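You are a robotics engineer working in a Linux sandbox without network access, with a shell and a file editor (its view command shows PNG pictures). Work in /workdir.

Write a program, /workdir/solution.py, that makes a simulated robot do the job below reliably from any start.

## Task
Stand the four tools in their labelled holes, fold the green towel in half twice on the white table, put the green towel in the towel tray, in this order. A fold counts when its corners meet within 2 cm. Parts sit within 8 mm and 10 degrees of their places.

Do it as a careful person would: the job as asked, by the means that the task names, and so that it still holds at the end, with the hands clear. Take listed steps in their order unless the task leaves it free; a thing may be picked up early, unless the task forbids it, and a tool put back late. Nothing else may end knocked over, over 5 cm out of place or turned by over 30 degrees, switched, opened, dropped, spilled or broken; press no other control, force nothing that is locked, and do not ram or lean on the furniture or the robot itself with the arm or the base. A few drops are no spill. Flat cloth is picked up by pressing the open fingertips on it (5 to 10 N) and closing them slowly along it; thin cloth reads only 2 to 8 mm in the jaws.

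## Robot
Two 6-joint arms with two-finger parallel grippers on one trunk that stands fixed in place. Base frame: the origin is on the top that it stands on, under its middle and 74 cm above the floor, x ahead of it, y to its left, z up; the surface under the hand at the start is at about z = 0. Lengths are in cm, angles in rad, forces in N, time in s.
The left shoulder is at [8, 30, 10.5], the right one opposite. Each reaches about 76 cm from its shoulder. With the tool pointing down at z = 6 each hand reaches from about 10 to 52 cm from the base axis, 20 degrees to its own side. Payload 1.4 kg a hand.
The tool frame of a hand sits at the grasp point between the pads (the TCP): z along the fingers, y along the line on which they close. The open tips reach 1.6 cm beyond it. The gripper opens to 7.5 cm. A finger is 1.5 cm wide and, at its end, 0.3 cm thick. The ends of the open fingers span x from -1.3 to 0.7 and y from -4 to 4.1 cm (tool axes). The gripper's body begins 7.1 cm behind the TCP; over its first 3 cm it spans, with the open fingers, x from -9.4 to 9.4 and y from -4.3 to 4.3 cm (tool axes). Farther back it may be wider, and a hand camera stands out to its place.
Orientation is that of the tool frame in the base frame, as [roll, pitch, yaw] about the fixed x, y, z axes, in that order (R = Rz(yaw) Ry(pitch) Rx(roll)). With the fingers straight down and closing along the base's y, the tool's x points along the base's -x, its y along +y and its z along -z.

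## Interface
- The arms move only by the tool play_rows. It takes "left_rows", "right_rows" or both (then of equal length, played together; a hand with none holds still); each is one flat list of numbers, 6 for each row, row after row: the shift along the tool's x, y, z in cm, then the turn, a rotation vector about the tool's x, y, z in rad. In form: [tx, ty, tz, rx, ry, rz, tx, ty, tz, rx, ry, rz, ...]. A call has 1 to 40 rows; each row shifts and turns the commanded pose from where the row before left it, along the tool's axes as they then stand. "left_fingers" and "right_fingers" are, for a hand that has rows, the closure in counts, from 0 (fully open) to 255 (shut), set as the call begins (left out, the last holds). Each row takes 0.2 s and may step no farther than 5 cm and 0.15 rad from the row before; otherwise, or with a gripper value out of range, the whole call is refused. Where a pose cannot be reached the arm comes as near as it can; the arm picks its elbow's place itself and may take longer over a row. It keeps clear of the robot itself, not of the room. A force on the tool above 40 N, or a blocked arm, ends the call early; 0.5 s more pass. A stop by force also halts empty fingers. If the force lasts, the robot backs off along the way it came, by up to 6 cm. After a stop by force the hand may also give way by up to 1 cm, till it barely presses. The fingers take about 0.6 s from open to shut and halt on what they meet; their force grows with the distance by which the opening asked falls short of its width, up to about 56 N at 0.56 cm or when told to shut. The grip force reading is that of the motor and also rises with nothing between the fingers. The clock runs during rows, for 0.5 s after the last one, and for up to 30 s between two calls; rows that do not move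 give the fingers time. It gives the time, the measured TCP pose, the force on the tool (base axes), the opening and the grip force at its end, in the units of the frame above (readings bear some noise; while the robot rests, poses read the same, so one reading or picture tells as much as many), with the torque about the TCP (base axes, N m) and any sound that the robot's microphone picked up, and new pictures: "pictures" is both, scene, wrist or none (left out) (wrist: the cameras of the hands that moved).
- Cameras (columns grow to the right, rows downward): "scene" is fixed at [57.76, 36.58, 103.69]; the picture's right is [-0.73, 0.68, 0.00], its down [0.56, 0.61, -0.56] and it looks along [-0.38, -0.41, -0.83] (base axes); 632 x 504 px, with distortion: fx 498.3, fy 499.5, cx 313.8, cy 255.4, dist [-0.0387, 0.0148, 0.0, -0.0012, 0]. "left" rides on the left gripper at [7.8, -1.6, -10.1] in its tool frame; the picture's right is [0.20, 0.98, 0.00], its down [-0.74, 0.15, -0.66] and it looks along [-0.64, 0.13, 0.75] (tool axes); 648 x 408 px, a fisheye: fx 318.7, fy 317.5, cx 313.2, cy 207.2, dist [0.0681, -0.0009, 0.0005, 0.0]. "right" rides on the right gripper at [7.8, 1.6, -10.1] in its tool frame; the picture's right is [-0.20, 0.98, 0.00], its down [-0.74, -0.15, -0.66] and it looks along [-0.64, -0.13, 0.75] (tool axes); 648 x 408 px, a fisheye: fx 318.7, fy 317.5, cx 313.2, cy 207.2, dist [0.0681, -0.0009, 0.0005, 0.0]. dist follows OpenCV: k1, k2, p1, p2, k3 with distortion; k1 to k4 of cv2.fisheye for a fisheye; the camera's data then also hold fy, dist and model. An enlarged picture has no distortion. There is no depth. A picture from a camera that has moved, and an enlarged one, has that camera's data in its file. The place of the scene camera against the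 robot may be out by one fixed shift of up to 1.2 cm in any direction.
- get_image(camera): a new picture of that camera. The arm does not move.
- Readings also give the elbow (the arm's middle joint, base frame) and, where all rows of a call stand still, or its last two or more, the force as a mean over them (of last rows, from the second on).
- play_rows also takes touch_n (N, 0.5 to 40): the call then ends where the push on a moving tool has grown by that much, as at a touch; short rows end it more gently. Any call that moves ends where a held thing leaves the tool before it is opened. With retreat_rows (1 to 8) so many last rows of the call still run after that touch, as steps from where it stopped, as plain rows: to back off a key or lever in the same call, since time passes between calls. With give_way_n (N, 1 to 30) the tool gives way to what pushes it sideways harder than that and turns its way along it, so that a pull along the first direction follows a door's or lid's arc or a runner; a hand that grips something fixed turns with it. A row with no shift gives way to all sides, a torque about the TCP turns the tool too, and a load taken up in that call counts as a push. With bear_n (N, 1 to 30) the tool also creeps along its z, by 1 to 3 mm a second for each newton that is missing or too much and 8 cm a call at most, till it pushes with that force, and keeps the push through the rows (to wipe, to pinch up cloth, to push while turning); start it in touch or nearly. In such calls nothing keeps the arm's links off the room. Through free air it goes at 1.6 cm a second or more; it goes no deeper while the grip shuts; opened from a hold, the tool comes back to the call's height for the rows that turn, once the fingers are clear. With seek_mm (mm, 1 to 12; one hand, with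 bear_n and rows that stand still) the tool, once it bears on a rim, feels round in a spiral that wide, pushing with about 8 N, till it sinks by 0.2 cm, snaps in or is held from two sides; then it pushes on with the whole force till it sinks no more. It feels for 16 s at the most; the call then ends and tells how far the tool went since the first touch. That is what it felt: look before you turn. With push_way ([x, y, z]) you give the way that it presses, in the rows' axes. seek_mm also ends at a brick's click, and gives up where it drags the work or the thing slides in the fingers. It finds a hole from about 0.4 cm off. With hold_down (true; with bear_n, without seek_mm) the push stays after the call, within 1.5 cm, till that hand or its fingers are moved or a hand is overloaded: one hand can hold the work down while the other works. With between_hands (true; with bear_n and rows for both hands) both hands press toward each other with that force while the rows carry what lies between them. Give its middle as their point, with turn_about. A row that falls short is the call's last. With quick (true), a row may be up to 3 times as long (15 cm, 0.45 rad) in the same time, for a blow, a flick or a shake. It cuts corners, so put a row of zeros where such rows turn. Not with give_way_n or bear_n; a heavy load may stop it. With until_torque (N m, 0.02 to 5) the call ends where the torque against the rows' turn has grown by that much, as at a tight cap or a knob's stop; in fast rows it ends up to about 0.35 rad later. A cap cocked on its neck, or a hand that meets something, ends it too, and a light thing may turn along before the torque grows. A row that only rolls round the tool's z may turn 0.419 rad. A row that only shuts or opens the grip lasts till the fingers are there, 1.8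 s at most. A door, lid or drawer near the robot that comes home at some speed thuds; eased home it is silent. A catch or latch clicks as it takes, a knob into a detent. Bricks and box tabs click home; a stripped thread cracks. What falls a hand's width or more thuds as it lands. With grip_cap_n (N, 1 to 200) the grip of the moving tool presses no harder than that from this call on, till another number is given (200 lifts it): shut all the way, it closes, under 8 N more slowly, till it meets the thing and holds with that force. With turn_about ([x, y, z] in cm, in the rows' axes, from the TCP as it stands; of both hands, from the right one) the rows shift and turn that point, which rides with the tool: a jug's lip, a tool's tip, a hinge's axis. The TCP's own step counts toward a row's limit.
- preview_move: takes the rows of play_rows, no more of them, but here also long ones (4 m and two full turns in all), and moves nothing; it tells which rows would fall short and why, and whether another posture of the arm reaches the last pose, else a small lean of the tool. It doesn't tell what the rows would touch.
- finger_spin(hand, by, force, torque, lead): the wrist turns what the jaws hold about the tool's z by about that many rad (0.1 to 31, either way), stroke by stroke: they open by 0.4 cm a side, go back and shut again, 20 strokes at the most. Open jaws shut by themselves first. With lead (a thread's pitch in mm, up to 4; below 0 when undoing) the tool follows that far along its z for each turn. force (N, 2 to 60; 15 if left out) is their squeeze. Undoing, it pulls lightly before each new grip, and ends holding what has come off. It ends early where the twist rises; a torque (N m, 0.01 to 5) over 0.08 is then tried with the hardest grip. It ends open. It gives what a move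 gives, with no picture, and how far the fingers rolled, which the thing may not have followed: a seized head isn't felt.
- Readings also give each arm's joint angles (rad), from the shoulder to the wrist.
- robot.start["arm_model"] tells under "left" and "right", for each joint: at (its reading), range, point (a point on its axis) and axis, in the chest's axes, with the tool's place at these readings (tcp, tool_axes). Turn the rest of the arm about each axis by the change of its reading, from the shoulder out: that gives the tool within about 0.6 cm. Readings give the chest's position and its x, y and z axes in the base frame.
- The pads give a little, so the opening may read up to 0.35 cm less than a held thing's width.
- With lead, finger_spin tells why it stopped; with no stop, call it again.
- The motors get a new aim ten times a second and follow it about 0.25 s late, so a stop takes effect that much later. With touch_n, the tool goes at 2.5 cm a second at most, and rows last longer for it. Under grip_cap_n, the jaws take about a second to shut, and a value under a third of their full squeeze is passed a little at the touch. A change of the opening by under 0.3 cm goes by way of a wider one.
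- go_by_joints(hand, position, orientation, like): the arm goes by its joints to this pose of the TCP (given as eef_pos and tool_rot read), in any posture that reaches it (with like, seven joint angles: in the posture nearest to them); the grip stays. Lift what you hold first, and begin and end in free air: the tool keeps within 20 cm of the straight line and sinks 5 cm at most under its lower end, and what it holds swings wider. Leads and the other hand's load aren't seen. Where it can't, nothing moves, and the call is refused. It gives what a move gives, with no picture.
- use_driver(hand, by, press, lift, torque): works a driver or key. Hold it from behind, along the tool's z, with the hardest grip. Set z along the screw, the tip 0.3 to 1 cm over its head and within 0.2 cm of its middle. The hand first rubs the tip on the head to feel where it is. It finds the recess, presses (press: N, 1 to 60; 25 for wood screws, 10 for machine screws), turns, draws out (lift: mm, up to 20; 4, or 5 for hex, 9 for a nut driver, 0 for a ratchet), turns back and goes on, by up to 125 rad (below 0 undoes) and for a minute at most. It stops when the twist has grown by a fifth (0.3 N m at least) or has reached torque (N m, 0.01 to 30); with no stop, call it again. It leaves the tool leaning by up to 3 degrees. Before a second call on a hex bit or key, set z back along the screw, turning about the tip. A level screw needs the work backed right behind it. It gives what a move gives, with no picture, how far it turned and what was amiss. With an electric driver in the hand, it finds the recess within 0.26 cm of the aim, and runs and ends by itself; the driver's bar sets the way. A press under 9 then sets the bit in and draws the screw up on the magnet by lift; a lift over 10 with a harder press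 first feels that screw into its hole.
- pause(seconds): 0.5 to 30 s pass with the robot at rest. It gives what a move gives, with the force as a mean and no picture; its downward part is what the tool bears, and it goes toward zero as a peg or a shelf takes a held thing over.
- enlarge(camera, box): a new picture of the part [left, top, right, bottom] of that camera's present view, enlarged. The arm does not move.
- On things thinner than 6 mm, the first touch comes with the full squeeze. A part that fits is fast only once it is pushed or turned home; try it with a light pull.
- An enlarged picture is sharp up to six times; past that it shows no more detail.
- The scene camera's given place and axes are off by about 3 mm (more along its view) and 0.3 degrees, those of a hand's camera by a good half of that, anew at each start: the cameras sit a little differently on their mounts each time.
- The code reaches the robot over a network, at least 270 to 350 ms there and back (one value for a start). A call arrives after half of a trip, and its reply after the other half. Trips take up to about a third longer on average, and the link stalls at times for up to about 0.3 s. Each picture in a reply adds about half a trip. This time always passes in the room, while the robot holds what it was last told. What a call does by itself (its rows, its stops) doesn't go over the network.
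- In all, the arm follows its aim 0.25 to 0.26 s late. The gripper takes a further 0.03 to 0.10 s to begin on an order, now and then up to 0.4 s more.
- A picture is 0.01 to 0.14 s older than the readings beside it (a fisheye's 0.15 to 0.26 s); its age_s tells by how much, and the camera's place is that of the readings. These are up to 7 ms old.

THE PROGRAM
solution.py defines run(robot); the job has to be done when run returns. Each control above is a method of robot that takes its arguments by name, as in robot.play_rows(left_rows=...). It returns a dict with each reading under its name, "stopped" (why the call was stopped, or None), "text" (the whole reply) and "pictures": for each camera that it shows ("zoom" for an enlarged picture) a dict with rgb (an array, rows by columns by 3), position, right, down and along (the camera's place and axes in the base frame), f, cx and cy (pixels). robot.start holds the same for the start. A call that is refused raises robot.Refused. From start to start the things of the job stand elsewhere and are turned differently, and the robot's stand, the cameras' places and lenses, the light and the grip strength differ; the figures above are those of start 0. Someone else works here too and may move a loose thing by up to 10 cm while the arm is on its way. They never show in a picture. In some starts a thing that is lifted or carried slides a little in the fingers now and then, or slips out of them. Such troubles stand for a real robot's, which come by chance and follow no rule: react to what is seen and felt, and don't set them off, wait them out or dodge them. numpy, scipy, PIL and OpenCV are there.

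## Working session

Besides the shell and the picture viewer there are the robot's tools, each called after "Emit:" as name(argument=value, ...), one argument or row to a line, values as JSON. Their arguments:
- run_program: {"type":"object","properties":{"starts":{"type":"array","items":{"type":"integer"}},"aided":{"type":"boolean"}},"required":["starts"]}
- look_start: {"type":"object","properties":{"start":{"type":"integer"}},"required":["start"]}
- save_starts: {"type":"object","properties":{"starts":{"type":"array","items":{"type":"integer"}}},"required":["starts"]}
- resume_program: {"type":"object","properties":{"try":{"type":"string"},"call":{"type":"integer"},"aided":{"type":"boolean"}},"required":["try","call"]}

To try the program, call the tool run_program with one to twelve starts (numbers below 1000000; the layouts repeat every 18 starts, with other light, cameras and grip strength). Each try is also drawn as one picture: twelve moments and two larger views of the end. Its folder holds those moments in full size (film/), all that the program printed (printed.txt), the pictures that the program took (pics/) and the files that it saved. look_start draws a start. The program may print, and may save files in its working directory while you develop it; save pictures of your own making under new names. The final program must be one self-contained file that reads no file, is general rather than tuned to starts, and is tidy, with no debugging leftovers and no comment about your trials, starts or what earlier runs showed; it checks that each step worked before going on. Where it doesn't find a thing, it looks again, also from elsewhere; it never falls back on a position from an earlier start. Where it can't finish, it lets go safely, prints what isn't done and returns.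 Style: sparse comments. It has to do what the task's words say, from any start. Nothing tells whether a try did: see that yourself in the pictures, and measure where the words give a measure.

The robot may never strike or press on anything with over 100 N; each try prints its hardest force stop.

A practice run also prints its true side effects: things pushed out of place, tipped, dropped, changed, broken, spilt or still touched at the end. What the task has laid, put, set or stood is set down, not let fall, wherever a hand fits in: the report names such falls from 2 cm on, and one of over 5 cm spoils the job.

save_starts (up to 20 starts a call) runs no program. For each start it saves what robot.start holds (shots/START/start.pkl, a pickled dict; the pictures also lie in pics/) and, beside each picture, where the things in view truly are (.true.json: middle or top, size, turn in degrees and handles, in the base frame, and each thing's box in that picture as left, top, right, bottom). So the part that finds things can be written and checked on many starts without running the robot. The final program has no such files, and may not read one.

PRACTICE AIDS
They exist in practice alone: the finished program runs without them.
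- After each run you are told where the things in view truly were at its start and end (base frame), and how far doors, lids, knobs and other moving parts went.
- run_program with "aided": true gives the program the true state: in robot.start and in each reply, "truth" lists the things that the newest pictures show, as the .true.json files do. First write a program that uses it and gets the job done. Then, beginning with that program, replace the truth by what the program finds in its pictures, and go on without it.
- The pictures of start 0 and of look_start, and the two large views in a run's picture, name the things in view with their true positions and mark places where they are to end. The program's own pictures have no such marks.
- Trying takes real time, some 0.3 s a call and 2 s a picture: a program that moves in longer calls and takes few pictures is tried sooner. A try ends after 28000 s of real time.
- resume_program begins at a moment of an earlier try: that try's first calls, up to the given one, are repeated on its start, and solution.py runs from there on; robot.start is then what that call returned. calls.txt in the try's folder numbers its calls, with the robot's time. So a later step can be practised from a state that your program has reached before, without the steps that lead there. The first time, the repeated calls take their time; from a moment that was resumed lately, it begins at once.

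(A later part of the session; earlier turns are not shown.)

```bash
cd /workdir && cat src/80_towel.py
```

```text
HOIST = vec(33, -26, 62)
SWERVES = vec(0, 0.3, -0.3, 0.6, -0.6)
HEM = 2.5
# What loose corners fall short by, having been bent by the fingers.
CURL = 0.4
# The point between the hands, in the tray's frame, and their pitch.
INTO_TRAY = [([-2, -1.5, 22], 0.75), ([-6, -1.5, 19], 0.55), ([-4.5, -1.3, 15], 0.4), ([0, -1, 9], 0.45),
             ([8.7, 0, 2.0], 0.5)]


class TowelJob:
    """Each step looks whether the towel lies as the step before should have left it, and declines if it does not."""

    def __init__(self, rig):
        self.rig, self.left, self.right = rig, rig.left, rig.right
        self.hands = Hands(rig)
        self.clamps = Clamps(self.hands)
        self.steps = [self.unravel, self.smooth, self.fold_once, self.fold_twice, self.put_away, self.lies_in_tray]
        self.stage, self.tries = 0, [0] * len(self.steps)
        self.tray, self.known_corner = None, None

    def run(self, fixtures):
        self.hands.fixtures = fixtures
        self.tray = find_tray(self.rig.scene) or find_tray(self.rig.scene_view()) or self.search(find_tray, "tray")
        setbacks = 0
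        for _ in range(36):
            try:
                self.advance(self.survey())
                setbacks = 0
            except Failed as problem:
                print("Trying again:", problem)
                self.clamps.let_go()
                self.hands.let_go()
                setbacks += 1
            if self.stage == len(self.steps) or setbacks == 12:
                return

    def undone(self):
        remarks = {self.fold_twice: "the towel is not folded twice",
                   self.lies_in_tray: "the folded towel is not in the tray"}
        return [remarks[step] for step in self.steps[self.stage:] if step in remarks]

    def advance(self, shape):
        show(shape)  #DEV
        self.stage = max(self.stage, 2)
        while True:
            self.tries[self.stage] += 1
            dev_stage(self)  #DEV
            self.tries[self.stage + 1:] = [0] * len(self.tries[self.stage + 1:])
            if self.stage < 2 and shape.rim[:, 0].max() > FRONT - 1.5:
                shape = self.pull_back(shape)
            if (self.stage == 0 or self.tries[self.stage] <= 4) and self.steps[self.stage](shape):
                break
            self.stage -= 1
        self.stage += 1

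    def survey(self):
        """Finds the towel and the tray, with the arms out of the way."""
        rig, spots = self.rig, WORK_AREA
        for attempt in range(3):
            for arm in rig.arms:
                rig.stand_aside(arm, spots, self.hands.around(arm), always=not attempt)
            view = rig.scene_view()
            self.look_for_tray(view)
            shape = find_towel(view)
            if shape is None:
                spots = Map(TABLE_LOW + [35 * attempt, 0], TABLE_HIGH - [35 * (attempt == 0), 0], 7.0).points()
                continue
            spots = shape.rim[::12]
            if attempt or not view.hides(spots).any():
                return self.close_up(spots)
        return self.search(find_towel, "towel")

    def search(self, finder, name):
        """Looks with the hands' cameras for what the scene camera does not show."""
        for arm in self.rig.arms:
            found = next(filter(None, map(finder, self.rig.look_around(arm, self.hands.around(arm)))), None)
            self.rig.stand_aside(arm, WORK_AREA, self.hands.around(arm), always=True)
            if found:
                return found
        raise Failed(f"the {name} is not to be seen")

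    def look_for_tray(self, view):
        self.tray = find_tray(view) or self.tray
        self.hands.obstacles = self.hands.fixtures + tray_walls(self.tray)

    def close_up(self, spots):
        shape = find_towel(self.rig.zoom(np.vstack([spots + 4 * quadrant for quadrant in QUADRANTS])))
        if shape is None:
            raise Failed("the towel is not to be seen")
        return shape

    def pull_back(self, shape):
        """Shoves the towel away from the table's edge."""
        frames = [Pose(x * AHEAD, np.eye(3)) for x in (shape.rim[:, 0].max(), FRONT - 7)]
        spots = Map([20, -45], [FRONT - 4, 10], 1.0).points()
        for spot in sorted(spots[shape.depth(spots) > 2], key=lambda spot: norm(spot - shape.middle)):
            pinch = self.hands.feasible(self.right, spot, [0, -0.5], 7.4, None, frames)
            if pinch:
                self.hands.shove({self.right: pinch})
                return self.survey()
        return shape

    def at_corner(self, arm, corner):
        """With the finger plates facing outward if that can be, as they would catch more cloth otherwise."""
        yaws = bearing(-corner.inward) + np.r_[SWERVES, SWERVES + np.pi]
        return self.hands.feasible(arm, corner.inset(2.0 + self.hands.misses), yaws, 4.5, corner.inset(1.5))

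    def unravel(self, shape):
        """Hung from anywhere, the towel's lowest point is a corner; hung from a corner, it is the opposite one."""
        hands, left, right = self.hands, self.left, self.right
        known = self.known_corner if hands.misses < 2 else None
        corners = sorted(shape.corners(3.0), key=lambda c: c.angle if known is None else norm(c.pos - known))
        options = [(arm, corner) for arm in (right, left) for corner in corners if self.at_corner(arm, corner)]
        if not options:
            raise Failed("the towel is out of reach")
        arm, corner = options[(self.tries[0] - 1) // 2 % min(len(options), 3) if known is None else 0]
        hands.pinch(shape, {arm: self.at_corner(arm, corner)})
        self.known_corner = None
        if arm is left:
            hands.carry({left: [tip_of(left) + 35 * UP]})
            hands.heap_up([left])
            hands.release([left])
            return True
        hands.carry({right: [tip_of(right) + 8 * UP, HOIST]}, {right: -1.3}, step=3.0, rest=3)
        tip, side = HOIST - (TOWEL_DIAGONAL - 3) * UP, 0.0
        for attempt in range(4):
            tip = hands.sight_tip(left, tip)
            side = np.copysign(0.5, -side) if attempt else np.clip((HOIST - tip) @ heading(0.32) / 7, -0.5, 0.5)
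            if hands.catch(left, tip, side - 1.25, 0.6 + 0.7 * attempt):
                self.lay_taut(norm(tip_of(right) - tip))
                return True
            hands.check_hold()
        raise Failed("the towel's lowest corner was not caught")

    def lay_taut(self, length):
        """Lays the towel down by its diagonal. One hand then changes to a trailing corner, to hold a long edge."""
        hands, left, right = self.hands, self.left, self.right
        start, end, span = vec(FRONT + 4, 4, 27), vec(16, 1, 0), min(length, TOWEL_DIAGONAL - 4)
        abreast, along = heading(-1.54), heading(-1.27)
        hands.carry({right: [vec(FRONT, 15 - span, 44)]}, {right: bearing(along)}, step=3.0)
        yaws = dict.fromkeys(self.rig.arms, bearing(along))
        hands.carry({left: [start], right: [start + span * abreast]}, yaws, rest=3)
        span = hands.tighten(TOWEL_DIAGONAL - 2)
        note("span", span, Cs())
        hands.lay({left: end, right: end + span * along}, [(1, 16), (0.75, 13), (0.2, 9), (0.06, 3.5), (0, 1.5)])
        shape = self.close_up(np.array([end + x * along + y * np.cross(UP, along) for x in (0, span) for y in (0, 20)]))
        show(shape)  #DEV
        held = {arm: Corner(at(tip_of(arm), 0) - 1.5 * side * along, side * along, 0)
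                for arm, side in ((left, 1), (right, -1))}
        keepers = [left, right] if span > TOWEL_DIAGONAL - 9 else [left]
        edge = self.far_edge(shape, [Edge(shape, (held[arm], corner)) for arm in keepers for corner in shape.corners()])
        if edge and edge.right is held[right]:
            hands.release([left])
            self.pinch_and_smooth(shape, edge)
        else:
            self.known_corner = end
            hands.release(self.rig.arms)

    def along_edge(self, edge):
        """A pinch near each free end of the edge, with its ridge along the edge; None for one out of reach."""
        pinches, shift = {}, 0.4 * self.hands.misses
        for arm, corner, side in ((self.left, edge.left, 1), (self.right, edge.right, -1)):
            point, jaws = corner.inset(2.9 + 2 * shift), 4.5
            if corner in edge.square:
                point, jaws = corner.pos + 1.9 * side * edge.along + (HEM + shift) * edge.inward, 3.4
            yaws = bearing(side * edge.along) + side * np.linspace(0, 0.6, 13)
            if corner.angle:
                pinches[arm] = self.hands.feasible(arm, point, yaws, jaws + shift, corner.inset(1.5))
        return pinches

    def draw_in(self):
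        """Lets the towel hang before the table and draws it in over the edge, which unrolls its lower hem."""
        hands, left, right, along = self.hands, self.left, self.right, heading(-1.52)
        start, end = vec(FRONT + 5, -1, TOWEL_SHORT - 3), vec(24, -1, 0)
        span = min(norm(tip_of(right) - tip_of(left)) + 0.5, TOWEL_LONG)
        yaws = {arm: bearing(along * -np.sign(hands.yaws[arm])) for arm in (left, right)}
        hands.hang({left: start, right: start + span * along}, yaws)
        span = hands.tighten(TOWEL_LONG - 2)
        hands.lay({left: end, right: end + span * along}, [(1, 16), (0.77, 13), (0, 11.5)])

    def lay_short(self):
        """Puts the held edge down on the towel, leaving the far edge bare."""
        self.hands.lay({arm: tip_of(arm) + 7.5 * AHEAD for arm in self.rig.arms}, [(0.53, 5), (0, 1.8)])
        self.hands.release(self.rig.arms)

    def pinch_and_smooth(self, shape, edge):
        self.hands.pinch(shape, self.along_edge(edge))
        self.draw_in()
        self.lay_short()

    def smooth(self, shape):
        """Draws the towel over the table by its far edge, after which the other edge lies flat."""
        edge = shape.area > 0.43 * TOWEL_AREA and self.far_edge(shape, shape.edges())
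        if edge:
            self.pinch_and_smooth(shape, edge)
        return bool(edge)

    def far_edge(self, shape, edges):
        """The long edge on the far side that is best to grip. Of two flaps, the upper one shows its edge throughout."""
        edges = [edge for edge in edges if abs(edge.length - TOWEL_LONG) < 4.5 and edge.inward[0] < -0.5
                 and edge.follows_cloth and edge.has_free_corner
                 and (edge.clean or edge.free.all() or shape.seam(edge) > 0.02)]
        note("flaps", [(e.left.pos[:2], e.right.pos[:2], len(e.square), e.free.all(), round(shape.seam(e), 4), round(unit(shape.view.pos - e.middle) @ e.inward, 2)) for e in edges])
        edges.sort(reverse=True, key=lambda edge: 2.0 * edge.clean + 1.0 * edge.free.all() + shape.seam(edge)
                   + 0.01 * unit(shape.view.pos - edge.middle) @ edge.inward)
        return next((edge for edge in edges if all(self.along_edge(edge).values())), None)

    def end_corners(self, shape, inside, way=AHEAD):
        return {arm: shape.end(inside, way, arm.side) for arm in self.rig.arms}

    def shove(self, start, goal, pads):
        """Shoves the towel from start to goal, each given as x, y and yaw, and finds it again.

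        The pads tell each hand where to press: how far behind start, how far to its left, and at which yaw."""
        steps = np.linspace(start, goal, int(abs(start[2]) / 0.13) + 2)
        frames, pinches = [Pose(at(step, 0), turn(step[2] * UP)) for step in steps], {}
        for arm, (back, aside, yaw) in pads.items():
            spot = frames[0].to_world([-back, aside, 0])
            pinches[arm] = self.hands.feasible(arm, spot, start[2] + yaw + SWERVES, 7.4, None, frames)
        if not all(pinches.values()):
            raise Failed("the towel is out of reach")
        self.hands.shove(pinches)
        return self.survey()

    def take_end(self, shape, layers, way, y, pads):
        """Shoves the towel until its end toward way stands out over the table's edge at y, and grips it there.

        A short shove would be lost in the soft joints, so each try starts from well behind the edge."""
        forward = False
        for _ in range(8):
            corners = self.end_corners(shape, shape.middle, way)
            left, right = corners[self.left].pos, corners[self.right].pos
            wide, yaw = norm(left - right) > TOWEL_SHORT, wrap(bearing(left - right) - np.pi / 2)
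            start = at((left + right) / 2, yaw if wide else (yaw + bearing(way)) / 2)
            least, most = sorted((left[0] - FRONT, right[0] - FRONT))
            note("end", left, right, start, Cs())
            if forward and least > OVERHANG - 0.85 and most < OVERHANG + 0.75 and abs(start[1] - y) < 2.5:
                return self.clamps.grip(shape, corners, layers)
            forward = most < 0.3
            shape = self.shove(start, vec(FRONT + (OVERHANG if forward else -2.5), y, 0), pads)
            way = AHEAD if wide else Oblong(shape).ahead
        raise Failed("the towel did not come to lie at the table's edge")

    def lower_half(self, length, y):
        """Lays the lower half of the held cloth down, anew if it lies askew or tucked under, and gives its corners."""
        clamps, inside = self.clamps, vec(FRONT - 12, y, 0)
        for _ in range(3):
            clamps.draw_in(length, y)
            shape = self.close_up(inside + QUADRANTS * [11, clamps.span / 2 + 3, 0])
            show(shape)  #DEV
            corners = self.end_corners(shape, inside)
            places = np.array([corner.pos for corner in corners.values()])
            askew = np.mean(list(clamps.over(corners, 0, 0).values()), 0)[1] - clamps.middle()[1]
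            note("lower", list(places), askew, shape.depth(places))
            if abs(askew) < 2.2 and abs(places[:, 0] + 3.5 - FRONT).max() < 4 and shape.depth(places).min() > -1:
                break
        return corners

    def fold_once(self, shape):
        edge = next((edge for edge in shape.edges() if edge.clean and edge.inward[0] < -0.6), None)
        if edge is None or shape.area < 0.575 * TOWEL_AREA:
            return False
        self.take_end(shape, 1, -edge.inward, -18.5, {self.left: (9, 11, -0.8), self.right: (9, -11, 0)})
        self.clamps.lay_on(self.lower_half(TOWEL_SHORT, -18.5))
        return True

    def fold_twice(self, shape):
        strip = Oblong(shape)
        note("strip?", strip.size, strip.fill, cdiff())
        width, length = sorted(strip.size[:2])
        if not (strip.fill > 0.92 and 38 < length < 41.5 and 13.9 < width < 16.2):
            return False
        if strip.size[1] == length:
            start = at(strip.pose.to_world([0, length / 2, 0]), bearing(strip.leftward))
            shape = self.shove(start, vec(FRONT - 1, -6, 0), {self.left: (9, 0, -1.57), self.right: (30, 0, -0.92)})
        self.take_end(shape, 2, Oblong(shape).ahead, -6, {self.right: (14, 0, 0)})
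        corners = self.lower_half(TOWEL_LONG, -6)
        self.clamps.lay_on({arm: corner.moved([0, -CURL, 0]) for arm, corner in corners.items()})
        return True

    def put_away(self, shape):
        """Takes the folded towel by its open end, so that the corners stay together, and lays it into the tray."""
        clamps, pack = self.clamps, Oblong(shape)
        note("pack?", pack.size, pack.fill, *spread4())
        if not (pack.fill > 0.93 and 18.3 < pack.size[0] < 21.3 and 13.9 < pack.size[1] < 16.5):
            return False
        self.take_end(shape, 4, pack.ahead, -6, {self.right: (9, 0, 0)})
        clamps.carry((clamps.middle() + [-7, 0, 22], 0.8, 0))
        self.look_for_tray(self.rig.scene_view())
        yaw = bearing(self.tray.rot[:, 0])
        note("tray", self.tray.pos, yaw, TRUTH.get("tray", {}).get("top"))
        dev_look(self.hands, [], "hanging")  #DEV
        clamps.carry(*[(self.tray.to_world(point), pitch, yaw) for point, pitch in INTO_TRAY])
        dev_look(self.hands, self.rig.arms, "in")  #DEV
        clamps.leave_flat(TRAY_FLOOR)
        return True

    def lies_in_tray(self, shape):
        pack, reach = Oblong(shape), abs(self.tray.to_local(shape.rim)).max(0)[:2]
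        note("tray?", reach, pack.size, pack.fill, *spread4())
        return all(reach < TRAY_HALF + 1.5) and pack.fill > 0.91 and 17 < pack.size[0] < 22.5 and 13 < pack.size[1] < 19
```

```bash
cd /workdir && cat src/75_clamps.py src/60_cloth.py
```

```text
FRONT, OVERHANG, LOW_PITCH = TABLE_HIGH[0], 2.35, 0.45
# By the number of layers, whose edges are never quite flush.
GRIP_DEPTHS = {1: 2.2, 2: 2.4, 4: 3.1}


def sideways(arm, point, slope, pitch, yaw=0.0):
    """The hand reaching in and down from its own side. The pitch turns the held end of the cloth up."""
    rot = turn(yaw * UP) @ turn([0, -pitch, 0]) @ turn(arm.side * (slope - np.pi / 2) * AHEAD) @ pointing(0)
    return Pose(point - rot @ TIP, rot)


def lowest_tip(pose, opening):
    return min(pose.to_world(finger_points(opening, side))[:, 2].min() for side in (1, -1))


class Clamps:
    """Both hands reach in from the sides and hold the corners of the towel's far end flat between their fingers."""

    def __init__(self, hands):
        self.hands, self.rig, self.arms = hands, hands.rig, hands.rig.arms
        self.pitches, self.grips, self.depth, self.span, self.attitude, self.shut = {}, {}, 0.0, 0.0, None, False

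    def pose(self, arm, point, pitch, yaw=0.0, wanted=0.7):
        """The hand at the slope nearest to the wanted one that it can take."""
        space = Space(arm, self.hands.fixtures, arm.opening)
        leeway = (1.5 if point[0] > FRONT else 0.5) - self.hands.levels[arm]
        for slope in sorted(np.arange(0.7, 1.5, 0.04), key=lambda slope: abs(slope - wanted)):
            pose = sideways(arm, point, slope, pitch, yaw)
            if arm.margin(pose) > 0.1 and space.room(pose.raised(leeway)) > 0:
                return pose
        raise Failed(f"out of the {arm.name} hand's reach")

    def go(self, points, step=1.0):
        self.rig.move({arm: [self.pose(arm, point, self.pitches[arm])] for arm, point in points.items()}, step=step)
        self.hands.check_hold()

    def feel(self, arm, way):
        self.hands.stay([arm], rest=8, bear_n=3.5, push_way=(way @ arm.pose.rot).tolist())

    def come_beside(self, arm, shape, corner):
        """Feels for the table's top and its edge, and gives the place for the fingertips at the corner."""
        beside = at([FRONT + 2.4, corner.to_world([-1.8, 1, 0])[1]], 0)
        pitch = self.pitches[arm] = next((pitch for pitch in np.arange(0, LOW_PITCH, 0.05)
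                                          if arm.margin(sideways(arm, beside + 3 * UP, 0.7, pitch)) > 0.12), LOW_PITCH)
        above = self.pose(arm, corner.to_world([0, OVERHANG + 3, 5.8]), pitch, wanted=1.0)
        self.rig.travel(Space(arm, self.hands.around(arm)), above, jaws=6.0)
        self.rig.go(arm, above.raised(1.4 - lowest_tip(above, arm.opening)))
        self.feel(arm, -UP)
        level = lowest_tip(arm.pose, arm.opening)
        self.hands.levels[arm] = np.clip(level, -1.2, 1.2)
        beside += [0, self.hands.offset(arm, shape, corner.to_world([1, 3, 0]))[1], self.hands.levels[arm] - 0.3]
        self.rig.go(arm, above.raised(0.5), self.pose(arm, beside + 4 * UP, pitch + 0.1))
        self.go({arm: beside})
        self.feel(arm, -AHEAD)
        beside[0] = tip_of(arm)[0] + 0.3
        note("felt", arm.name, level, pitch, beside)
        self.rig.settle({arm: self.pose(arm, beside, pitch)}, 0.15, 2)
        return beside - [0, arm.side * (self.depth + 1.8), 0]

    def grip(self, shape, corners, layers):
        self.depth = GRIP_DEPTHS[layers]
        spots = {arm: self.come_beside(arm, shape, corners[arm]) for arm in self.arms}
        self.go(spots)
        self.go(spots)
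        dev_look(self.hands, corners, "around")  #DEV
        self.hands.stay(self.arms, jaws=0, grip_cap_n=7, rest=6)
        self.hands.stay(self.arms, jaws=0, grip_cap_n=200)
        self.hands.holding, self.attitude, self.shut = set(self.arms), (LOW_PITCH, 0), True
        self.grips = {arm: at(tip_of(arm) - corners[arm].pos, self.hands.levels[arm]) for arm in self.arms}
        self.span = (tip_of(self.rig.left) - tip_of(self.rig.right))[1]
        note("gripped", [arm.opening for arm in corners], list(self.grips.values()), self.span)
        dev_look(self.hands, corners, "clamped")  #DEV
        self.hands.check_hold()

    def abreast(self, middle, yaw):
        return {arm: middle + arm.side * self.span / 2 * heading(yaw + np.pi / 2) + self.hands.levels[arm] * UP
                for arm in self.arms}

    def middle(self):
        return np.mean([tip_of(arm) - self.hands.levels[arm] * UP for arm in self.arms], 0)

    def carry(self, *stations):
        """Each station gives the point between the hands, their pitch and their yaw."""
        stations = [np.hstack(station) for station in [(self.middle(), *self.attitude), *stations]]
        steps = np.vstack([np.linspace(a, b, int(norm(b - a) / 2.5) + 2)[1:] for a, b in zip(stations, stations[1:])])
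        reply = self.rig.move({arm: [self.pose(arm, self.abreast(step[:3], step[4])[arm], *step[3:]) for step in steps]
                               for arm in self.arms}, step=1.5, rest=2)
        self.attitude = min(steps, key=lambda step: norm(step[:3] - self.middle()))[3:]
        self.hands.check_hold()
        if reply["stopped"]:
            raise Failed(reply["stopped"].split(";")[0])

    def draw_in(self, length, y):
        """Lets the cloth hang before the table and draws it in over the edge, until its free end lies on the table."""
        self.carry(([FRONT + 14 - 0.23 * length, y, min(length + 3, 39.3)], 1.5, 0))
        dev_look(self.hands, [], "hanging")  #DEV
        self.carry(([FRONT + 5, y, length - 10], 1.4, 0), ([FRONT - 10, y, 0.45 * length], 1.1, 0),
                   ([FRONT - 14.5 - 0.36 * length, y, 0.43 * length], LOW_PITCH, 0))
        dev_look(self.hands, [], "drawn in")  #DEV

    def over(self, corners, back, height):
        points = {arm: corners[arm].pos + self.grips[arm] + [-back, 0, height] for arm in self.arms}
        excess = (points[self.rig.left] - points[self.rig.right])[1] - self.span
        return {arm: point - [0, arm.side * excess / 2, 0] for arm, point in points.items()}

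    def lay_on(self, corners):
        """Brings the held corners forward onto these."""
        self.carry((np.mean(list(self.over(corners, 7, 6.5).values()), 0), LOW_PITCH, 0))
        self.go(self.over(corners, 1.2, 2))
        self.shift_to(self.over(corners, 0.2, 1.4))
        dev_look(self.hands, self.arms, "low")  #DEV
        self.leave_flat(0)

    def shift_to(self, points):
        """The last small step. It leaves the hands' distance alone, which would only strain the taut cloth."""
        steps = {arm: point - tip_of(arm) for arm, point in points.items()}
        sideward = np.mean(list(steps.values()), 0)[1]
        self.rig.move({arm: [arm.pose.moved([step[0], sideward, step[2]])] for arm, step in steps.items()}, step=0.5)

    def release(self):
        self.hands.holding, self.shut = set(), False
        self.hands.stay(self.arms, jaws=1.4, rest=1)
        way_out = ((1, 0.7), (self.depth + 0.8, 2))
        self.rig.move({arm: [arm.pose.moved([0, arm.side * aside, up]) for aside, up in way_out] for arm in self.arms},
                      step=0.8)
        self.rig.lift(self.arms, 4, jaws=4.0, step=0.8)
        dev_look(self.hands, self.arms, "opened")  #DEV

    def leave_flat(self, floor):
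        """Lets go and pats down the corners, which the fingers have bent up."""
        yaw = self.attitude[1]
        spots = {arm: at(tip_of(arm), self.hands.levels[arm] + floor) for arm in self.arms}
        self.release()
        leftward, stroke = heading(yaw + np.pi / 2), ((1, 5.5), (-1, 4), (0.8, 1.8), (0.9, 0))
        self.rig.move({arm: [self.pose(arm, spot + aside * arm.side * leftward + up * UP, LOW_PITCH, yaw, 0.95)
                             for aside, up in stroke] for arm, spot in spots.items()}, step=1.0, jaws=0.4, rest=3)
        dev_look(self.hands, self.arms, "patting")  #DEV
        self.rig.lift(self.arms, 6, step=1.0)
        dev_look(self.hands, self.arms, "patted")  #DEV

    def let_go(self):
        """Draws whatever is still held onto the table and releases it."""
        if self.shut:
            self.hands.holding = set()
            with suppress(Failed):
                self.carry(([36, min(self.middle()[1], -6), max(self.middle()[2] / 2, 8)], 0.8, 0),
                           ([30, min(self.middle()[1], -6), 3], LOW_PITCH, 0))
            self.release()


TOWEL_SHORT, TOWEL_LONG = 28.0, 38.5
TOWEL_DIAGONAL, TOWEL_AREA = np.hypot(TOWEL_SHORT, TOWEL_LONG), TOWEL_SHORT * TOWEL_LONG
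TABLE = Map(TABLE_LOW, TABLE_HIGH + [7, 0], 0.2)


def green_in(view):
    return (grown(colour_mask(view, "green"), 3) & colour_mask(view, "green", 0.8)).astype(np.float32)


class Corner:
    """A bend of the outline. One that a hand holds has the angle 0."""

    def __init__(self, pos, inward, angle):
        self.pos, self.inward, self.angle = pos, inward, angle

    def inset(self, distance):
        return self.pos + distance * self.inward


class Edge:
    """The straight line between two corners of the outline, from the left one to the right one."""

    def __init__(self, shape, ends):
        self.right, self.left = sorted(ends, key=lambda corner: corner.pos[1])
        self.middle, self.length = (self.left.pos + self.right.pos) / 2, norm(self.right.pos - self.left.pos)
        self.along = unit(self.right.pos - self.left.pos)
        across = np.cross(UP, self.along)
        self.inward = across * np.sign(across @ (self.left.inward + self.right.inward))
        depths = shape.depth(np.linspace(self.left.pos, self.right.pos, 40))
        self.free, self.follows_cloth = depths < 1.6, depths.min() > -2.5
        self.square = [corner for corner, side in ((self.left, 1), (self.right, -1)) if abs(corner.angle - 1.6) < 0.35
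                       and corner.inward @ unit(side * self.along + self.inward) > np.cos(0.25)]
        self.has_free_corner = any(corner in self.square and stretch.all()
                                   for corner, stretch in ((self.left, self.free[:6]), (self.right, self.free[-6:])))
        self.clean = len(self.square) == 2 and abs(depths - 1).max() < 1.9 and abs(self.length - TOWEL_LONG) < 1.6


class Shape:
    """The towel's outline on the table."""

    def __init__(self, view, mask):
        self.view, self.mask = view, mask
        inside, outside = (np.maximum(ndimage.distance_transform_edt(part) - 0.5, 0) for part in (mask, ~mask))
        self.depths = ndimage.gaussian_filter((inside - outside) * TABLE.cell, 0.8)
        self.area = mask.sum() * TABLE.cell ** 2
        self.middle = at(TABLE.xy[mask].mean(0), 0)
        rim = ndimage.gaussian_filter1d(TABLE.low + outline(mask)[:, ::-1] * TABLE.cell, 1.0, axis=0, mode="wrap")
        run = np.r_[0, np.cumsum(np.linalg.norm(np.diff(rim, axis=0), axis=1))]
        steps = np.arange(0, run[-1], 0.2)
        self.rim = np.c_[np.interp(steps, run, rim[:, 0]), np.interp(steps, run, rim[:, 1]), 0 * steps]

    def corners(self, widest=2.4):
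        """The outline's outward bends, each with the angle between its sides."""
        before, after = (unit(np.roll(self.rim, steps, 0) - self.rim) for steps in (18, -18))
        angles = np.arccos(np.clip((before * after).sum(1), -1, 1))
        sharpest = np.flatnonzero((angles == ndimage.minimum_filter1d(angles, 25, mode="wrap")) & (angles < widest))
        found = [Corner(self.rim[i], unit(before[i] + after[i]), angles[i]) for i in sharpest]
        return [corner for corner in found if self.depth(corner.inset(0.7)) > 0]

    def depth(self, points):
        """How far inside the outline the points are."""
        cells = TABLE.cells(points)
        depths = ndimage.map_coordinates(self.depths, cells.reshape(-1, 2).T, order=1, mode="nearest")
        return depths.reshape(cells.shape[:-1])

    def edges(self):
        return [Edge(self, ends) for ends in combinations(self.corners(), 2)]

    def side(self, start, way, steps):
        """A point and the outward direction of the straight side that is met on the way out from beside start."""
        leftward = np.cross(UP, way)
        tracks = (start + steps[:, None] * leftward)[:, None] + np.arange(0, 45, 0.05)[:, None] * way
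        slope, distance = siegelslopes(0.05 * np.argmin(self.depth(tracks) > 0, 1), steps)
        return start + distance * way, unit(way - slope * leftward)

    def end(self, inside, way, hand):
        """The frame at the left (1) or right (-1) corner of the end toward way: x along the end, y into the cloth."""
        point, way = self.side(inside, way, np.linspace(-5, 5, 15))
        beside, across = self.side(point - 1.5 * way, hand * np.cross(UP, way), hand * np.linspace(0, 6, 15))
        point, way = self.side(beside - 2 * way, way, -hand * np.linspace(1.5, 12, 15))
        corner = np.linalg.lstsq([way, across], [point @ way, beside @ across], rcond=None)[0]
        return Pose(corner, np.c_[-hand * np.cross(UP, way), -way, UP])

    def seam(self, edge):
        """How plainly a dark line follows the edge where it crosses the cloth."""
        band = np.linspace(edge.left.pos, edge.right.pos, 300)[:, None] + np.linspace(-2, 2, 61)[:, None] * edge.inward
        shade = np.log(sample(self.view.rgb[..., 1].astype(np.float32), self.view.project(band)) + 8)
        groove = ndimage.gaussian_filter(shade, (4, 4)) - ndimage.gaussian_filter(shade, (4, 1))
        inside = self.depth(band) > 1.0
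        return float((groove * inside).max(1)[inside[:, 30]].mean()) if inside[:, 30].any() else 0.0

    def offset_in(self, view, point, level, slack=4.0):
        """How far off the outline around the point appears in a hand's picture, or None if it looks different."""
        near = Map(point - 5 - slack, point + 5 + slack, 0.1)
        margin = int(slack / near.cell)
        known = near.picture(view, level, (~view.blind).astype(np.float32))
        seen = (2 * near.picture(view, level, green_in(view)) - 1) * known
        expected = 2 * sample(self.mask.astype(np.float32), TABLE.cells(near.xy)[..., ::-1]) - 1
        weight = np.exp(-((near.xy - point[:2]) ** 2).sum(-1) / 18).astype(np.float32)
        inner = np.s_[margin:-margin, margin:-margin]
        match = cv2.matchTemplate(seen, (expected * weight)[inner], cv2.TM_CCORR)
        match /= cv2.matchTemplate(known, weight[inner], cv2.TM_CCORR) + 1
        shifts = (np.moveaxis(np.indices(match.shape), 0, -1) - margin) * near.cell
        best = np.unravel_index(np.argmax(match - 0.003 * (shifts ** 2).sum(-1)), match.shape)
        note("match", shifts[best], match[best])
        return at(shifts[best], 0) if match[best] > 0.68 and abs(shifts[best]).max() < slack - 0.15 else None


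class Oblong:
    """The rectangle around an outline, with its axes nearest to those of the base."""

    def __init__(self, shape):
        middle, _, degrees = cv2.minAreaRect(shape.rim[:, :2].astype(np.float32))
        self.shape, self.pose = shape, Pose(at(middle, 0), turn(UP * wrap(np.radians(degrees), np.pi / 2)))
        self.ahead, self.leftward, _ = self.pose.rot.T
        self.size = np.ptp(self.pose.to_local(shape.rim), axis=0)
        self.fill = shape.area / self.size[:2].prod()


def lowest_ray(view, plumb):
    """The ray to the lowest point of the towel that hangs from plumb, scaled to reach out one cm on the level."""
    rays = np.vstack([np.empty((0, 3))] + [view.rays(pixels_of(blob)) for blob in blobs(green_in(view) > 0.5, 80)])
    rays /= np.linalg.norm(rays[:, :2], axis=1, keepdims=True)
    points = view.pos + rays * norm((plumb - view.pos)[:2])
    rays = rays[(np.linalg.norm((points - plumb)[:, :2], axis=1) < 15) & (points[:, 2] > 6)]
    if not len(rays):
        raise Failed("the lifted towel is not to be seen")
    return rays[rays[:, 2] < rays[:, 2].min() + 0.006].mean(0)


def find_towel(view):
    """The largest patch of green on the table, continued where an arm hides what lies between two patches."""
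    found = blobs(closed(TABLE.picture(view, 0.2, green_in(view)) > 0.5, 1), 30 / TABLE.cell ** 2)
    if not found:
        return None
    green, hidden = np.any(found, 0), TABLE.picture(view, 0.2, view.blind.astype(np.float32)) > 0.5
    hull = cv2.convexHull(outline(green).astype(np.int32))
    between = cv2.fillConvexPoly(np.zeros(green.shape, np.uint8), hull, 1) > 0
    return Shape(view, ndimage.binary_fill_holes(blobs(green | hidden & between)[0]))
```

```bash
cd /workdir && cat src/70_hands.py; cat dev/ed.py; cat dev/t2.py dev/t3.py dev/off.py
```

```text
TIP = vec(0.2, 0, 1.6)
WORK_AREA = Map([18, -50], [50, 6], 5.0).points()
PINCH_PRESS_N, LEVEL_PRESS_N, EMPTY = 8, 11, 0.07


def tip_of(arm):
    return arm.pose.to_world(TIP)


def hand_at(point, yaw, tilt=0.0):
    rot = pointing(yaw, tilt)
    return Pose(point - rot @ TIP, rot)


def drawn_back(pose, height):
    """The hand moved along its fingers until its tips are at this height."""
    return pose.moved(pose.rot[:, 2] * (height - pose.to_world(TIP)[2]) / pose.rot[2, 2])


def reaching(arm, point, yaw, lean=0.0):
    """The hand with its fingertips at the point, tipped outward as far as it has to be; None if out of reach."""
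    outward = bearing(point - arm.base)
    pose = hand_at(point, outward + np.clip(wrap(yaw - outward), -1.9, 1.9)).turned(turn(lean * heading(yaw)), point)
    return arm.eased(pose, 0.06, TIP, heading(yaw)) or arm.eased(pose, 0.06, TIP)


class Pinch:
    """A place to pinch the cloth, aimed by a corner near it. The ridge that it raises runs along the hand's yaw."""

    def __init__(self, point, yaw, jaws, corner=None, frames=()):
        self.point, self.yaw, self.jaws, self.corner, self.frames = point, wrap(yaw), jaws, corner, frames

    def path(self, pose):
        """Where a hand goes that draws the cloth along from the first of the frames through the others."""
        return [Pose(frame.to_world(self.frames[0].to_local(pose.pos)), frame.rot @ self.frames[0].rot.T @ pose.rot)
                for frame in self.frames[1:]]


class Hands:
    """Pinches, moves and releases cloth."""

    def __init__(self, rig):
        self.rig, self.fixtures, self.obstacles, self.holding = rig, [], [], set()
        self.levels, self.yaws, self.leans = (dict.fromkeys(rig.arms, 0.0) for _ in range(3))
        self.misses = 0

    def other(self, arm):
        return self.rig.left if arm is self.rig.right else self.rig.right

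    def around(self, arm):
        centres, radii = all_balls(self.other(arm), self.other(arm).pose)
        return self.obstacles + [lambda points: (cdist(points, centres) - radii).min(1) - 1.0]

    def stance(self, arm, pinch, offset=0.0, spare=0.05):
        """The most upright hand that has both fingertips on the table at the pinch; None if there is none."""
        space = Space(arm, self.obstacles, pinch.jaws)
        for tilt in sorted(np.linspace(-0.45, 0.45, 31), key=abs):
            pose = hand_at(pinch.point + offset, pinch.yaw, tilt)
            if all(min(arm.margin(step), arm.margin(step.raised(1.5))) > spare
                   and space.room(step.moved(0.6 * UP - offset)) > spare for step in [pose] + pinch.path(pose)):
                return pose
        return None

    def feasible(self, arm, point, yaws, *details):
        """The pinch with the first of the yaws that the arm can take; None if there is none."""
        for yaw in yaws:
            pinch = Pinch(point, yaw, *details)
            if self.stance(arm, pinch, spare=0.05 if pinch.frames else 0.14):
                return pinch
        return None

    def offset(self, arm, shape, corner, expected=None):
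        """How far off a corner of the towel lies by the arm's readings, judged by the hand's own camera."""
        view, around = self.rig.hand_view(arm), 0.0 if expected is None else expected
        view.pos = view.pos - around
        offset = shape.offset_in(view, corner, self.levels[arm] + 0.1)
        if offset is None and expected is None:
            raise Failed("the towel is no longer as it was")
        return expected if offset is None else around + offset

    def come_down(self, pinches):
        for arm, pinch in pinches.items():
            self.yaws[arm], self.leans[arm] = pinch.yaw, 0.0
            space = Space(arm, self.around(arm), max(pinch.jaws, arm.opening))
            self.rig.travel(space, reaching(arm, pinch.point + 5 * UP, pinch.yaw), jaws=pinch.jaws, rest=1)

    def pinch(self, shape, pinches):
        self.come_down(pinches)
        offsets = {arm: self.offset(arm, shape, pinch.corner) for arm, pinch in pinches.items()}
        for attempt in range(3):
            eased = self.press(pinches, offsets)
            self.level_fingers(pinches)
            self.levels.update({arm: np.clip(tip_of(arm)[2] - 0.1, -1.2, 1.2) for arm in pinches})
            errors = {arm: at(tip_of(arm) - self.offset(arm, shape, pinch.corner, offsets[arm]) - pinch.point, 0)
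                      for arm, pinch in pinches.items()}
            note("down", [(arm.name, errors[arm][:2], self.levels[arm], self.leans[arm]) for arm in pinches])
            worst = max(norm(np.cross(errors[arm], heading(pinch.yaw))) for arm, pinch in pinches.items())
            if attempt == 2 or worst < 0.8:
                break
            self.ease_off(eased)
            offsets = {arm: offsets[arm] - errors[arm] for arm in pinches}
        self.stay(pinches, rest=2, bear_n=PINCH_PRESS_N)
        self.stay(pinches, rest=3, bear_n=PINCH_PRESS_N, jaws=0, grip_cap_n=7)
        self.stay(pinches, jaws=0, grip_cap_n=200)
        self.holding |= set(pinches)
        self.ease_off(eased)
        note("gripped", [arm.opening for arm in pinches], Cs())
        self.misses = (self.misses + 1) % 4
        self.check_hold()
        self.misses = 0

    def shove(self, pinches):
        """Draws the towel over the table under the open fingertips. The joints' lag is taken back before they lift."""
        self.come_down(pinches)
        eased = self.press(pinches, dict.fromkeys(pinches, 0.0))
        if len(pinches) == 1:
            self.level_fingers(pinches)
        paths, strains = {arm: pinch.path(arm.pose) for arm, pinch in pinches.items()}, dict.fromkeys(pinches, 0.0)
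        self.rig.move(paths, step=0.9, bear_n=5)
        for _ in range(4):
            lags = {arm: at(path[-1].pos - arm.pose.pos, 0) for arm, path in paths.items()}
            note("lag", list(lags.values()))
            if max(map(norm, lags.values())) < 0.3:
                break
            self.rig.move({arm: [arm.pose.moved(lag)] for arm, lag in lags.items()}, bear_n=5)
            strains = {arm: strains[arm] + lags[arm] for arm in pinches}
        note("shoved", [(tip_of(arm), arm.force, arm.margin(arm.pose)) for arm in pinches], Cs())
        self.rig.move({arm: [arm.pose.moved(0.3 * UP - strain)] for arm, strain in strains.items()})
        self.ease_off(eased)
        self.rig.lift(pinches, 5)

    def face(self, arm, tip, yaw, distance):
        """Looks along yaw at the towel in the other hand; gives the camera's place and its ray to the tip."""
        plumb = tip_of(self.other(arm))
        space = Space(arm, self.around(arm) + [rod(tip, plumb, distance / 2)])
        self.rig.travel(space, hand_at(tip - distance * heading(yaw) + 2 * UP, yaw, 1.2), jaws=FULL_OPENING, rest=2)
        view = self.rig.hand_view(arm)
        return view.pos, lowest_ray(view, plumb)

    def sight_tip(self, arm, tip):
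        """Finds the lowest point of the hanging towel from two places, lowering the towel until it is about at tip."""
        for _ in range(3):
            first, first_ray = self.face(arm, tip, bearing(tip - arm.base) - 0.4, 14)
            place, ray = self.face(arm, tip, bearing(tip - arm.base) + 0.05, 14)
            reach = np.linalg.lstsq(np.c_[-first_ray, ray][:2], (first - place)[:2], rcond=None)[0][1]
            plumb = (tip_of(self.other(arm)) - place)[:2] @ ray[:2]
            seen = place + np.clip(reach, plumb - 10, plumb + 10) * ray
            note("sighted", seen, reach - plumb, Cs())
            if seen[2] < tip[2] + 5:
                return seen
            self.carry({self.other(arm): [tip_of(self.other(arm)) - (seen - tip) * UP]}, rest=3)
        raise Failed("the towel's lowest corner is not to be made out")

    def catch(self, arm, tip, yaw, depth):
        """Grips the lowest point of the hanging towel, from below so that no other cloth gets between the fingers."""
        way = heading(yaw)
        place, ray = self.face(arm, tip, yaw, 8)
        tip = tip + np.clip(place + ray * norm((tip - place)[:2]) - tip, -2, 2)
        note("near", tip, yaw, Cs())
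        aims = (hand_at(tip + (1.3 + depth) * way + depth * UP, yaw, tilt) for tilt in np.linspace(1.95, 1.3, 14))
        space = Space(arm, self.obstacles)
        aim = next((aim for aim in aims if min(space.room(aim), space.room(aim.moved(-8 * way))) > 1), None)
        if aim is None:
            return False
        self.rig.go(arm, aim.moved(-7.5 * way), aim, step=1.0)
        self.rig.settle({arm: aim}, 0.2)
        dev_look(self, [arm], "around")  #DEV
        self.stay([arm], jaws=0, grip_cap_n=8, rest=8)
        note("caught %.2f" % arm.opening, Cs())
        if arm.opening < 0.7:
            self.stay([arm], jaws=0, grip_cap_n=200)
        if EMPTY <= arm.opening < 0.7:
            self.holding.add(arm)
        else:
            self.stay([arm], jaws=FULL_OPENING, grip_cap_n=200)
        self.yaws[arm] = yaw
        self.rig.go(arm, aim.moved(3 * UP - 8 * way if arm in self.holding else -12 * way), step=2.0)
        return arm in self.holding

    def poised(self, arm, pinch, offset):
        """The hand just over the pinch, shifted by as much of the offset as it can reach."""
        aim = next(filter(None, (self.stance(arm, pinch, part * offset) for part in np.linspace(1, 0, 8))), None)
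        if aim is None:
            raise Failed(f"out of the {arm.name} hand's reach")
        aim = aim.turned(turn(self.leans[arm] * heading(pinch.yaw)), aim.to_world(TIP))
        return drawn_back(aim.raised(self.levels[arm]), self.levels[arm] + 1.4)

    def press(self, pinches, offsets):
        """Presses the fingertips down. Gives for each hand the step that takes the strain off its joints again."""
        aims = {arm: self.poised(arm, pinch, offsets[arm]) for arm, pinch in pinches.items()}
        braces = {arm: arm.braced(aim, PINCH_PRESS_N) for arm, aim in aims.items()}
        self.rig.move({arm: [aim] for arm, aim in aims.items()}, step=1.2)
        self.rig.settle(aims, 0.15, 1 if self.holding else 3)
        self.rig.move({arm: [aim] * 4 + [aim.toward(drawn_back(braces[arm], aim.to_world(TIP)[2]), part)
                                         for part in np.linspace(0, 1, 8)] for arm, aim in aims.items()},
                      rest=2, bear_n=PINCH_PRESS_N)
        return {arm: Pose(aim.pos - braces[arm].pos + UP, aim.rot @ braces[arm].rot.T) for arm, aim in aims.items()}

    def ease_off(self, steps):
        paths = {arm: [Pose(arm.pose.pos + step.pos, step.rot @ arm.pose.rot)] for arm, step in steps.items()}
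        self.rig.move(paths, step=1.2)

    def level_fingers(self, arms):
        """Leans each pressing hand in ever smaller steps away from the fingertip that bears, until both do."""
        steps = dict.fromkeys(arms, 0.0)
        for _ in range(10):
            pending = [arm for arm in arms if not 0 < abs(steps[arm]) < 0.012 and abs(self.leans[arm]) < 0.19]
            if not pending:
                return
            for arm in pending:
                torque = (arm.torque - np.cross(tip_of(arm) - arm.pose.pos, arm.force) / 100) @ heading(self.yaws[arm])
                steps[arm] = np.copysign(steps[arm] / (2 if torque * steps[arm] < 0 else 1) or 0.04, torque)
            self.lean({arm: steps[arm] * (arm in pending) for arm in arms}, bear_n=LEVEL_PRESS_N)

    def lean(self, angles, **options):
        for arm, angle in angles.items():
            self.leans[arm] += angle
        self.rig.move({arm: [arm.pose.turned(turn(angle * heading(self.yaws[arm])), tip_of(arm))]
                       for arm, angle in angles.items()}, rest=2, **options)

    def check_hold(self):
        for arm in self.holding:
            if arm.opening < EMPTY:
                raise Failed(f"the {arm.name} hand does not hold the towel")

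    def stay(self, arms, **options):
        return self.rig.move({arm: [arm.pose] for arm in arms}, **options)

    def carry(self, tracks, yaws=None, step=2.0, **options):
        """Moves the fingertips through the points in step with each other, turning the hands on the way."""
        tracks = {arm: np.array([tip_of(arm), *points]) for arm, points in tracks.items()}
        run = np.r_[0, np.cumsum(np.max([np.linalg.norm(np.diff(t, axis=0), axis=1) for t in tracks.values()], 0))]
        marks = np.linspace(0, run[-1], int(run[-1] / step) + 2)
        paths = {}
        for arm, track in tracks.items():
            points = np.transpose([np.interp(marks, run, axis) for axis in track.T])
            angles = np.linspace(self.yaws[arm], (yaws or self.yaws)[arm], len(marks))
            paths[arm] = [reaching(arm, point, yaw) for point, yaw in zip(points[1:], angles[1:])]
            if not all(paths[arm]) or min(map(Space(arm, self.fixtures, arm.opening).room, paths[arm])) < 0:
                raise Failed(f"no clear way for the {arm.name} hand")
        self.yaws.update(yaws or {})
        reply = self.rig.move(paths, step=1.5 * step, **options)
        self.check_hold()
        if reply["stopped"]:
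            raise Failed(reply["stopped"].split(";")[0])

    def tighten(self, most):
        """Draws the right hand away until the cloth between the hands is taut, and gives their distance."""
        left, right = self.rig.arms
        for _ in range(7):
            span = tip_of(right) - tip_of(left)
            pulls = vec(left.force @ unit(span), -right.force @ unit(span))
            note("taut?", norm(span), pulls)
            if norm(span) > most - 0.7 or pulls.min() > 2 and pulls.mean() > 3.5:
                break
            self.carry({left: [tip_of(left)], right: [tip_of(right) + min(2, most - norm(span)) * unit(span)]}, rest=3)
        return norm(tip_of(right) - tip_of(left))

    def lay(self, ends, profile):
        """Draws the hanging cloth to the ends; the profile gives shares of the way still to go, and heights."""
        self.carry({arm: [at(end + part * (tip_of(arm) - end), self.levels[arm] + height) for part, height in profile]
                    for arm, end in ends.items()}, step=1.6, rest=1)

    def hang(self, points, yaws):
        self.carry({arm: [at(tip_of(arm), max(tip_of(arm)[2], point[2] / 3)), point] for arm, point in points.items()},
                   yaws, rest=3)
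        note("hanging", [arm.opening for arm in points], Cs())
        if VERBOSE: self.rig.zoom(box_corners(np.mean(list(points.values()), 0) * [1, 1, 0.5], [10, 12 * len(points), 15]))  #DEV

    def release(self, arms):
        self.holding -= set(arms)
        if arms:
            self.stay(arms, jaws=4.5, rest=2)
            self.rig.lift(arms, 6)

    def heap_up(self, arms):
        """Lifts the towel over the middle of the table and lowers it there."""
        self.carry({arm: [vec(28, 8 * arm.side - 20, height) for height in (42, 2)] for arm in arms})

    def let_go(self):
        """Lowers whatever is still held onto the table, opens and lifts the hands."""
        held = [arm for arm in self.rig.arms if arm in self.holding and arm.opening >= EMPTY and tip_of(arm)[2] > 3]
        self.holding = set()
        for arm in self.rig.arms:
            with suppress(Failed):
                if held and arm not in held:
                    self.rig.stand_aside(arm, WORK_AREA, self.around(arm), always=True)
        with suppress(Failed):
            if held:
                self.heap_up(held)
        with suppress(Failed):
            self.release([arm for arm in self.rig.arms if arm.opening < 3 or tip_of(arm)[2] < 3])


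def sub(f,*pairs):
    p='/workdir/src/'+f; s=open(p).read()
    for a,b in zip(pairs[::2],pairs[1::2]):
        assert s.count(a)==1,(s.count(a),a)
        s=s.replace(a,b)
    open(p,'w').write(s)
def setdef(f,name,new):
    """replace a function or method by name"""
    import re
    p='/workdir/src/'+f; L=open(p).read().split('\n')
    idx=[i for i,l in enumerate(L) if re.match(r'\s*(def|class) '+name+r'\b',l)]; assert len(idx)==1,(name,idx)
    i=idx[0]; ind=len(L[i])-len(L[i].lstrip()); j=i+1
    while j<len(L) and (not L[j].strip() or len(L[j])-len(L[j].lstrip())>ind): j+=1
    while not L[j-1].strip(): j-=1
    if not new.strip():
        while not L[i-1].strip() and i>0: i-=1
    L[i:j]=new.strip('\n').split('\n') if new.strip() else []
    open(p,'w').write('\n'.join(L))
import sys; A=sys.argv[1:]; sys.argv=sys.argv[:1]
exec(open('/workdir/dev/dry2.py').read())
setup(3); Cl=J.clamps
for a in rig.arms: a.opening=0.35
def test(pos,yaw,span,lev):
    tray=Pose(at(pos,0),turn(UP*yaw)); Cl.span=span; H.levels={a:lev for a in rig.arms}
    st=[np.hstack(s) for s in [(vec(44.5,-6,22),0.8,0)]+[(tray.to_world(p),pi,yaw) for p,pi in INTO_TRAY]]
    steps=np.vstack([np.linspace(a,b,int(norm(b-a)/2.5)+2)[1:] for a,b in zip(st,st[1:])]); bad=[]
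    for s in steps:
        for a in rig.arms:
            p=Cl.abreast(s[:3],s[4])[a]
            try: Cl.pose(a,p,*s[3:])
            except Failed:
                sp=Space(a,H.fixtures,a.opening); o=[(round(a.margin(q),2),round(sp.room(q.raised(.5-lev)),1)) for q in (sideways(a,p,sl,*s[3:]) for sl in (.7,.9,1.1,1.3,1.46))]
                bad.append((a.name,p.round(1).tolist(),round(float(s[3]),2),o))
    return bad
if __name__=='__main__' and not A:
  for s in range(18):
    t=truth(s)['tray']; yaw=wrap(np.radians(t['yaw']-90),np.pi)
    r=[test(np.add(t['top'][:2],d),yaw,span,lev) for span in (7,9,11) for lev in (-.5,.6) for d in ([0,0],[-.6,.5])]
    print(s,t['top'][:2],round(yaw,2),[len(b) for b in r],next((b[0] for b in r if b),''))
import sys; sys.argv=['x','y']
exec(open('/workdir/dev/t2.py').read())
exec(open('/workdir/dev/off.py').read().split('\n',1)[1])
ims=[]
for s,n in [(109,428),(109,1234)]+[(s,sorted(int(os.path.basename(f).split('_')[0]) for f in glob.glob('/workdir/runs/070_start%d/pics/*_scene.png'%s))[-2]) for s in range(101,113) if s!=109]:
    Cl.span=9; H.levels={a:0 for a in rig.arms}
    for a in rig.arms: a.pose=Cl.pose(a,Cl.abreast(vec(44.8,-6,21.5),0)[a],0.8)
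    rig.scene=scene(70,s); f=glob.glob('/workdir/runs/070_start%d/pics/%03d_*.png'%(s,n))[0]
    v=rig.from_scene({**json.load(open(f[:-3]+'json')),'rgb':cv2.imread(f)[...,::-1].copy()})
    t=find_tray(v); T=truth(s%18)['tray']
    print(s,n,t and (t.pos,round(np.degrees(bearing(t.rot[:,0])))),T['top'],T['yaw']-90)
    im=v.rgb.copy(); im[v.blind]=im[v.blind]*0.6+np.array([100,0,0])
    if t: poly(im,v.project(t.to_world(QUADRANTS*at(TRAY_HALF,0)+2.5*UP)),(255,255,0))
    ims.append(label(im,s))
save('a',tile(ims[:2],2))
exec(open('/workdir/dev/lib.py').read())
import json,glob,os
def note(*a): pass
def pic(run,start,n):
    f=glob.glob('/workdir/runs/%03d_start%d/pics/%03d_*.png'%(run,start,n))[0]
    return View({**json.load(open(f[:-3]+'json')),'rgb':cv2.imread(f)[...,::-1].copy()})
_cal={}
def scene(run,start):
    if (run,start) not in _cal:
        n=sorted(int(os.path.basename(f).split('_')[0]) for f in glob.glob('/workdir/runs/%03d_start%d/pics/*_scene.png'%(run,start)))[1]
        r=Rig.__new__(Rig); A=type('A',(),{}); r.arms=[A(),A()]; r.arms[0].base=vec(6,30,0); r.arms[1].base=vec(6,-30,0)
        r.scene_view=lambda:pic(run,start,n); r.calibrate_scene(); _cal[run,start]=r.scene
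    return _cal[run,start]
def zv(run,start,n):
    v=pic(run,start,n); s=scene(run,start); v.pos,v.rot=s.pos,s.rot; return v
```

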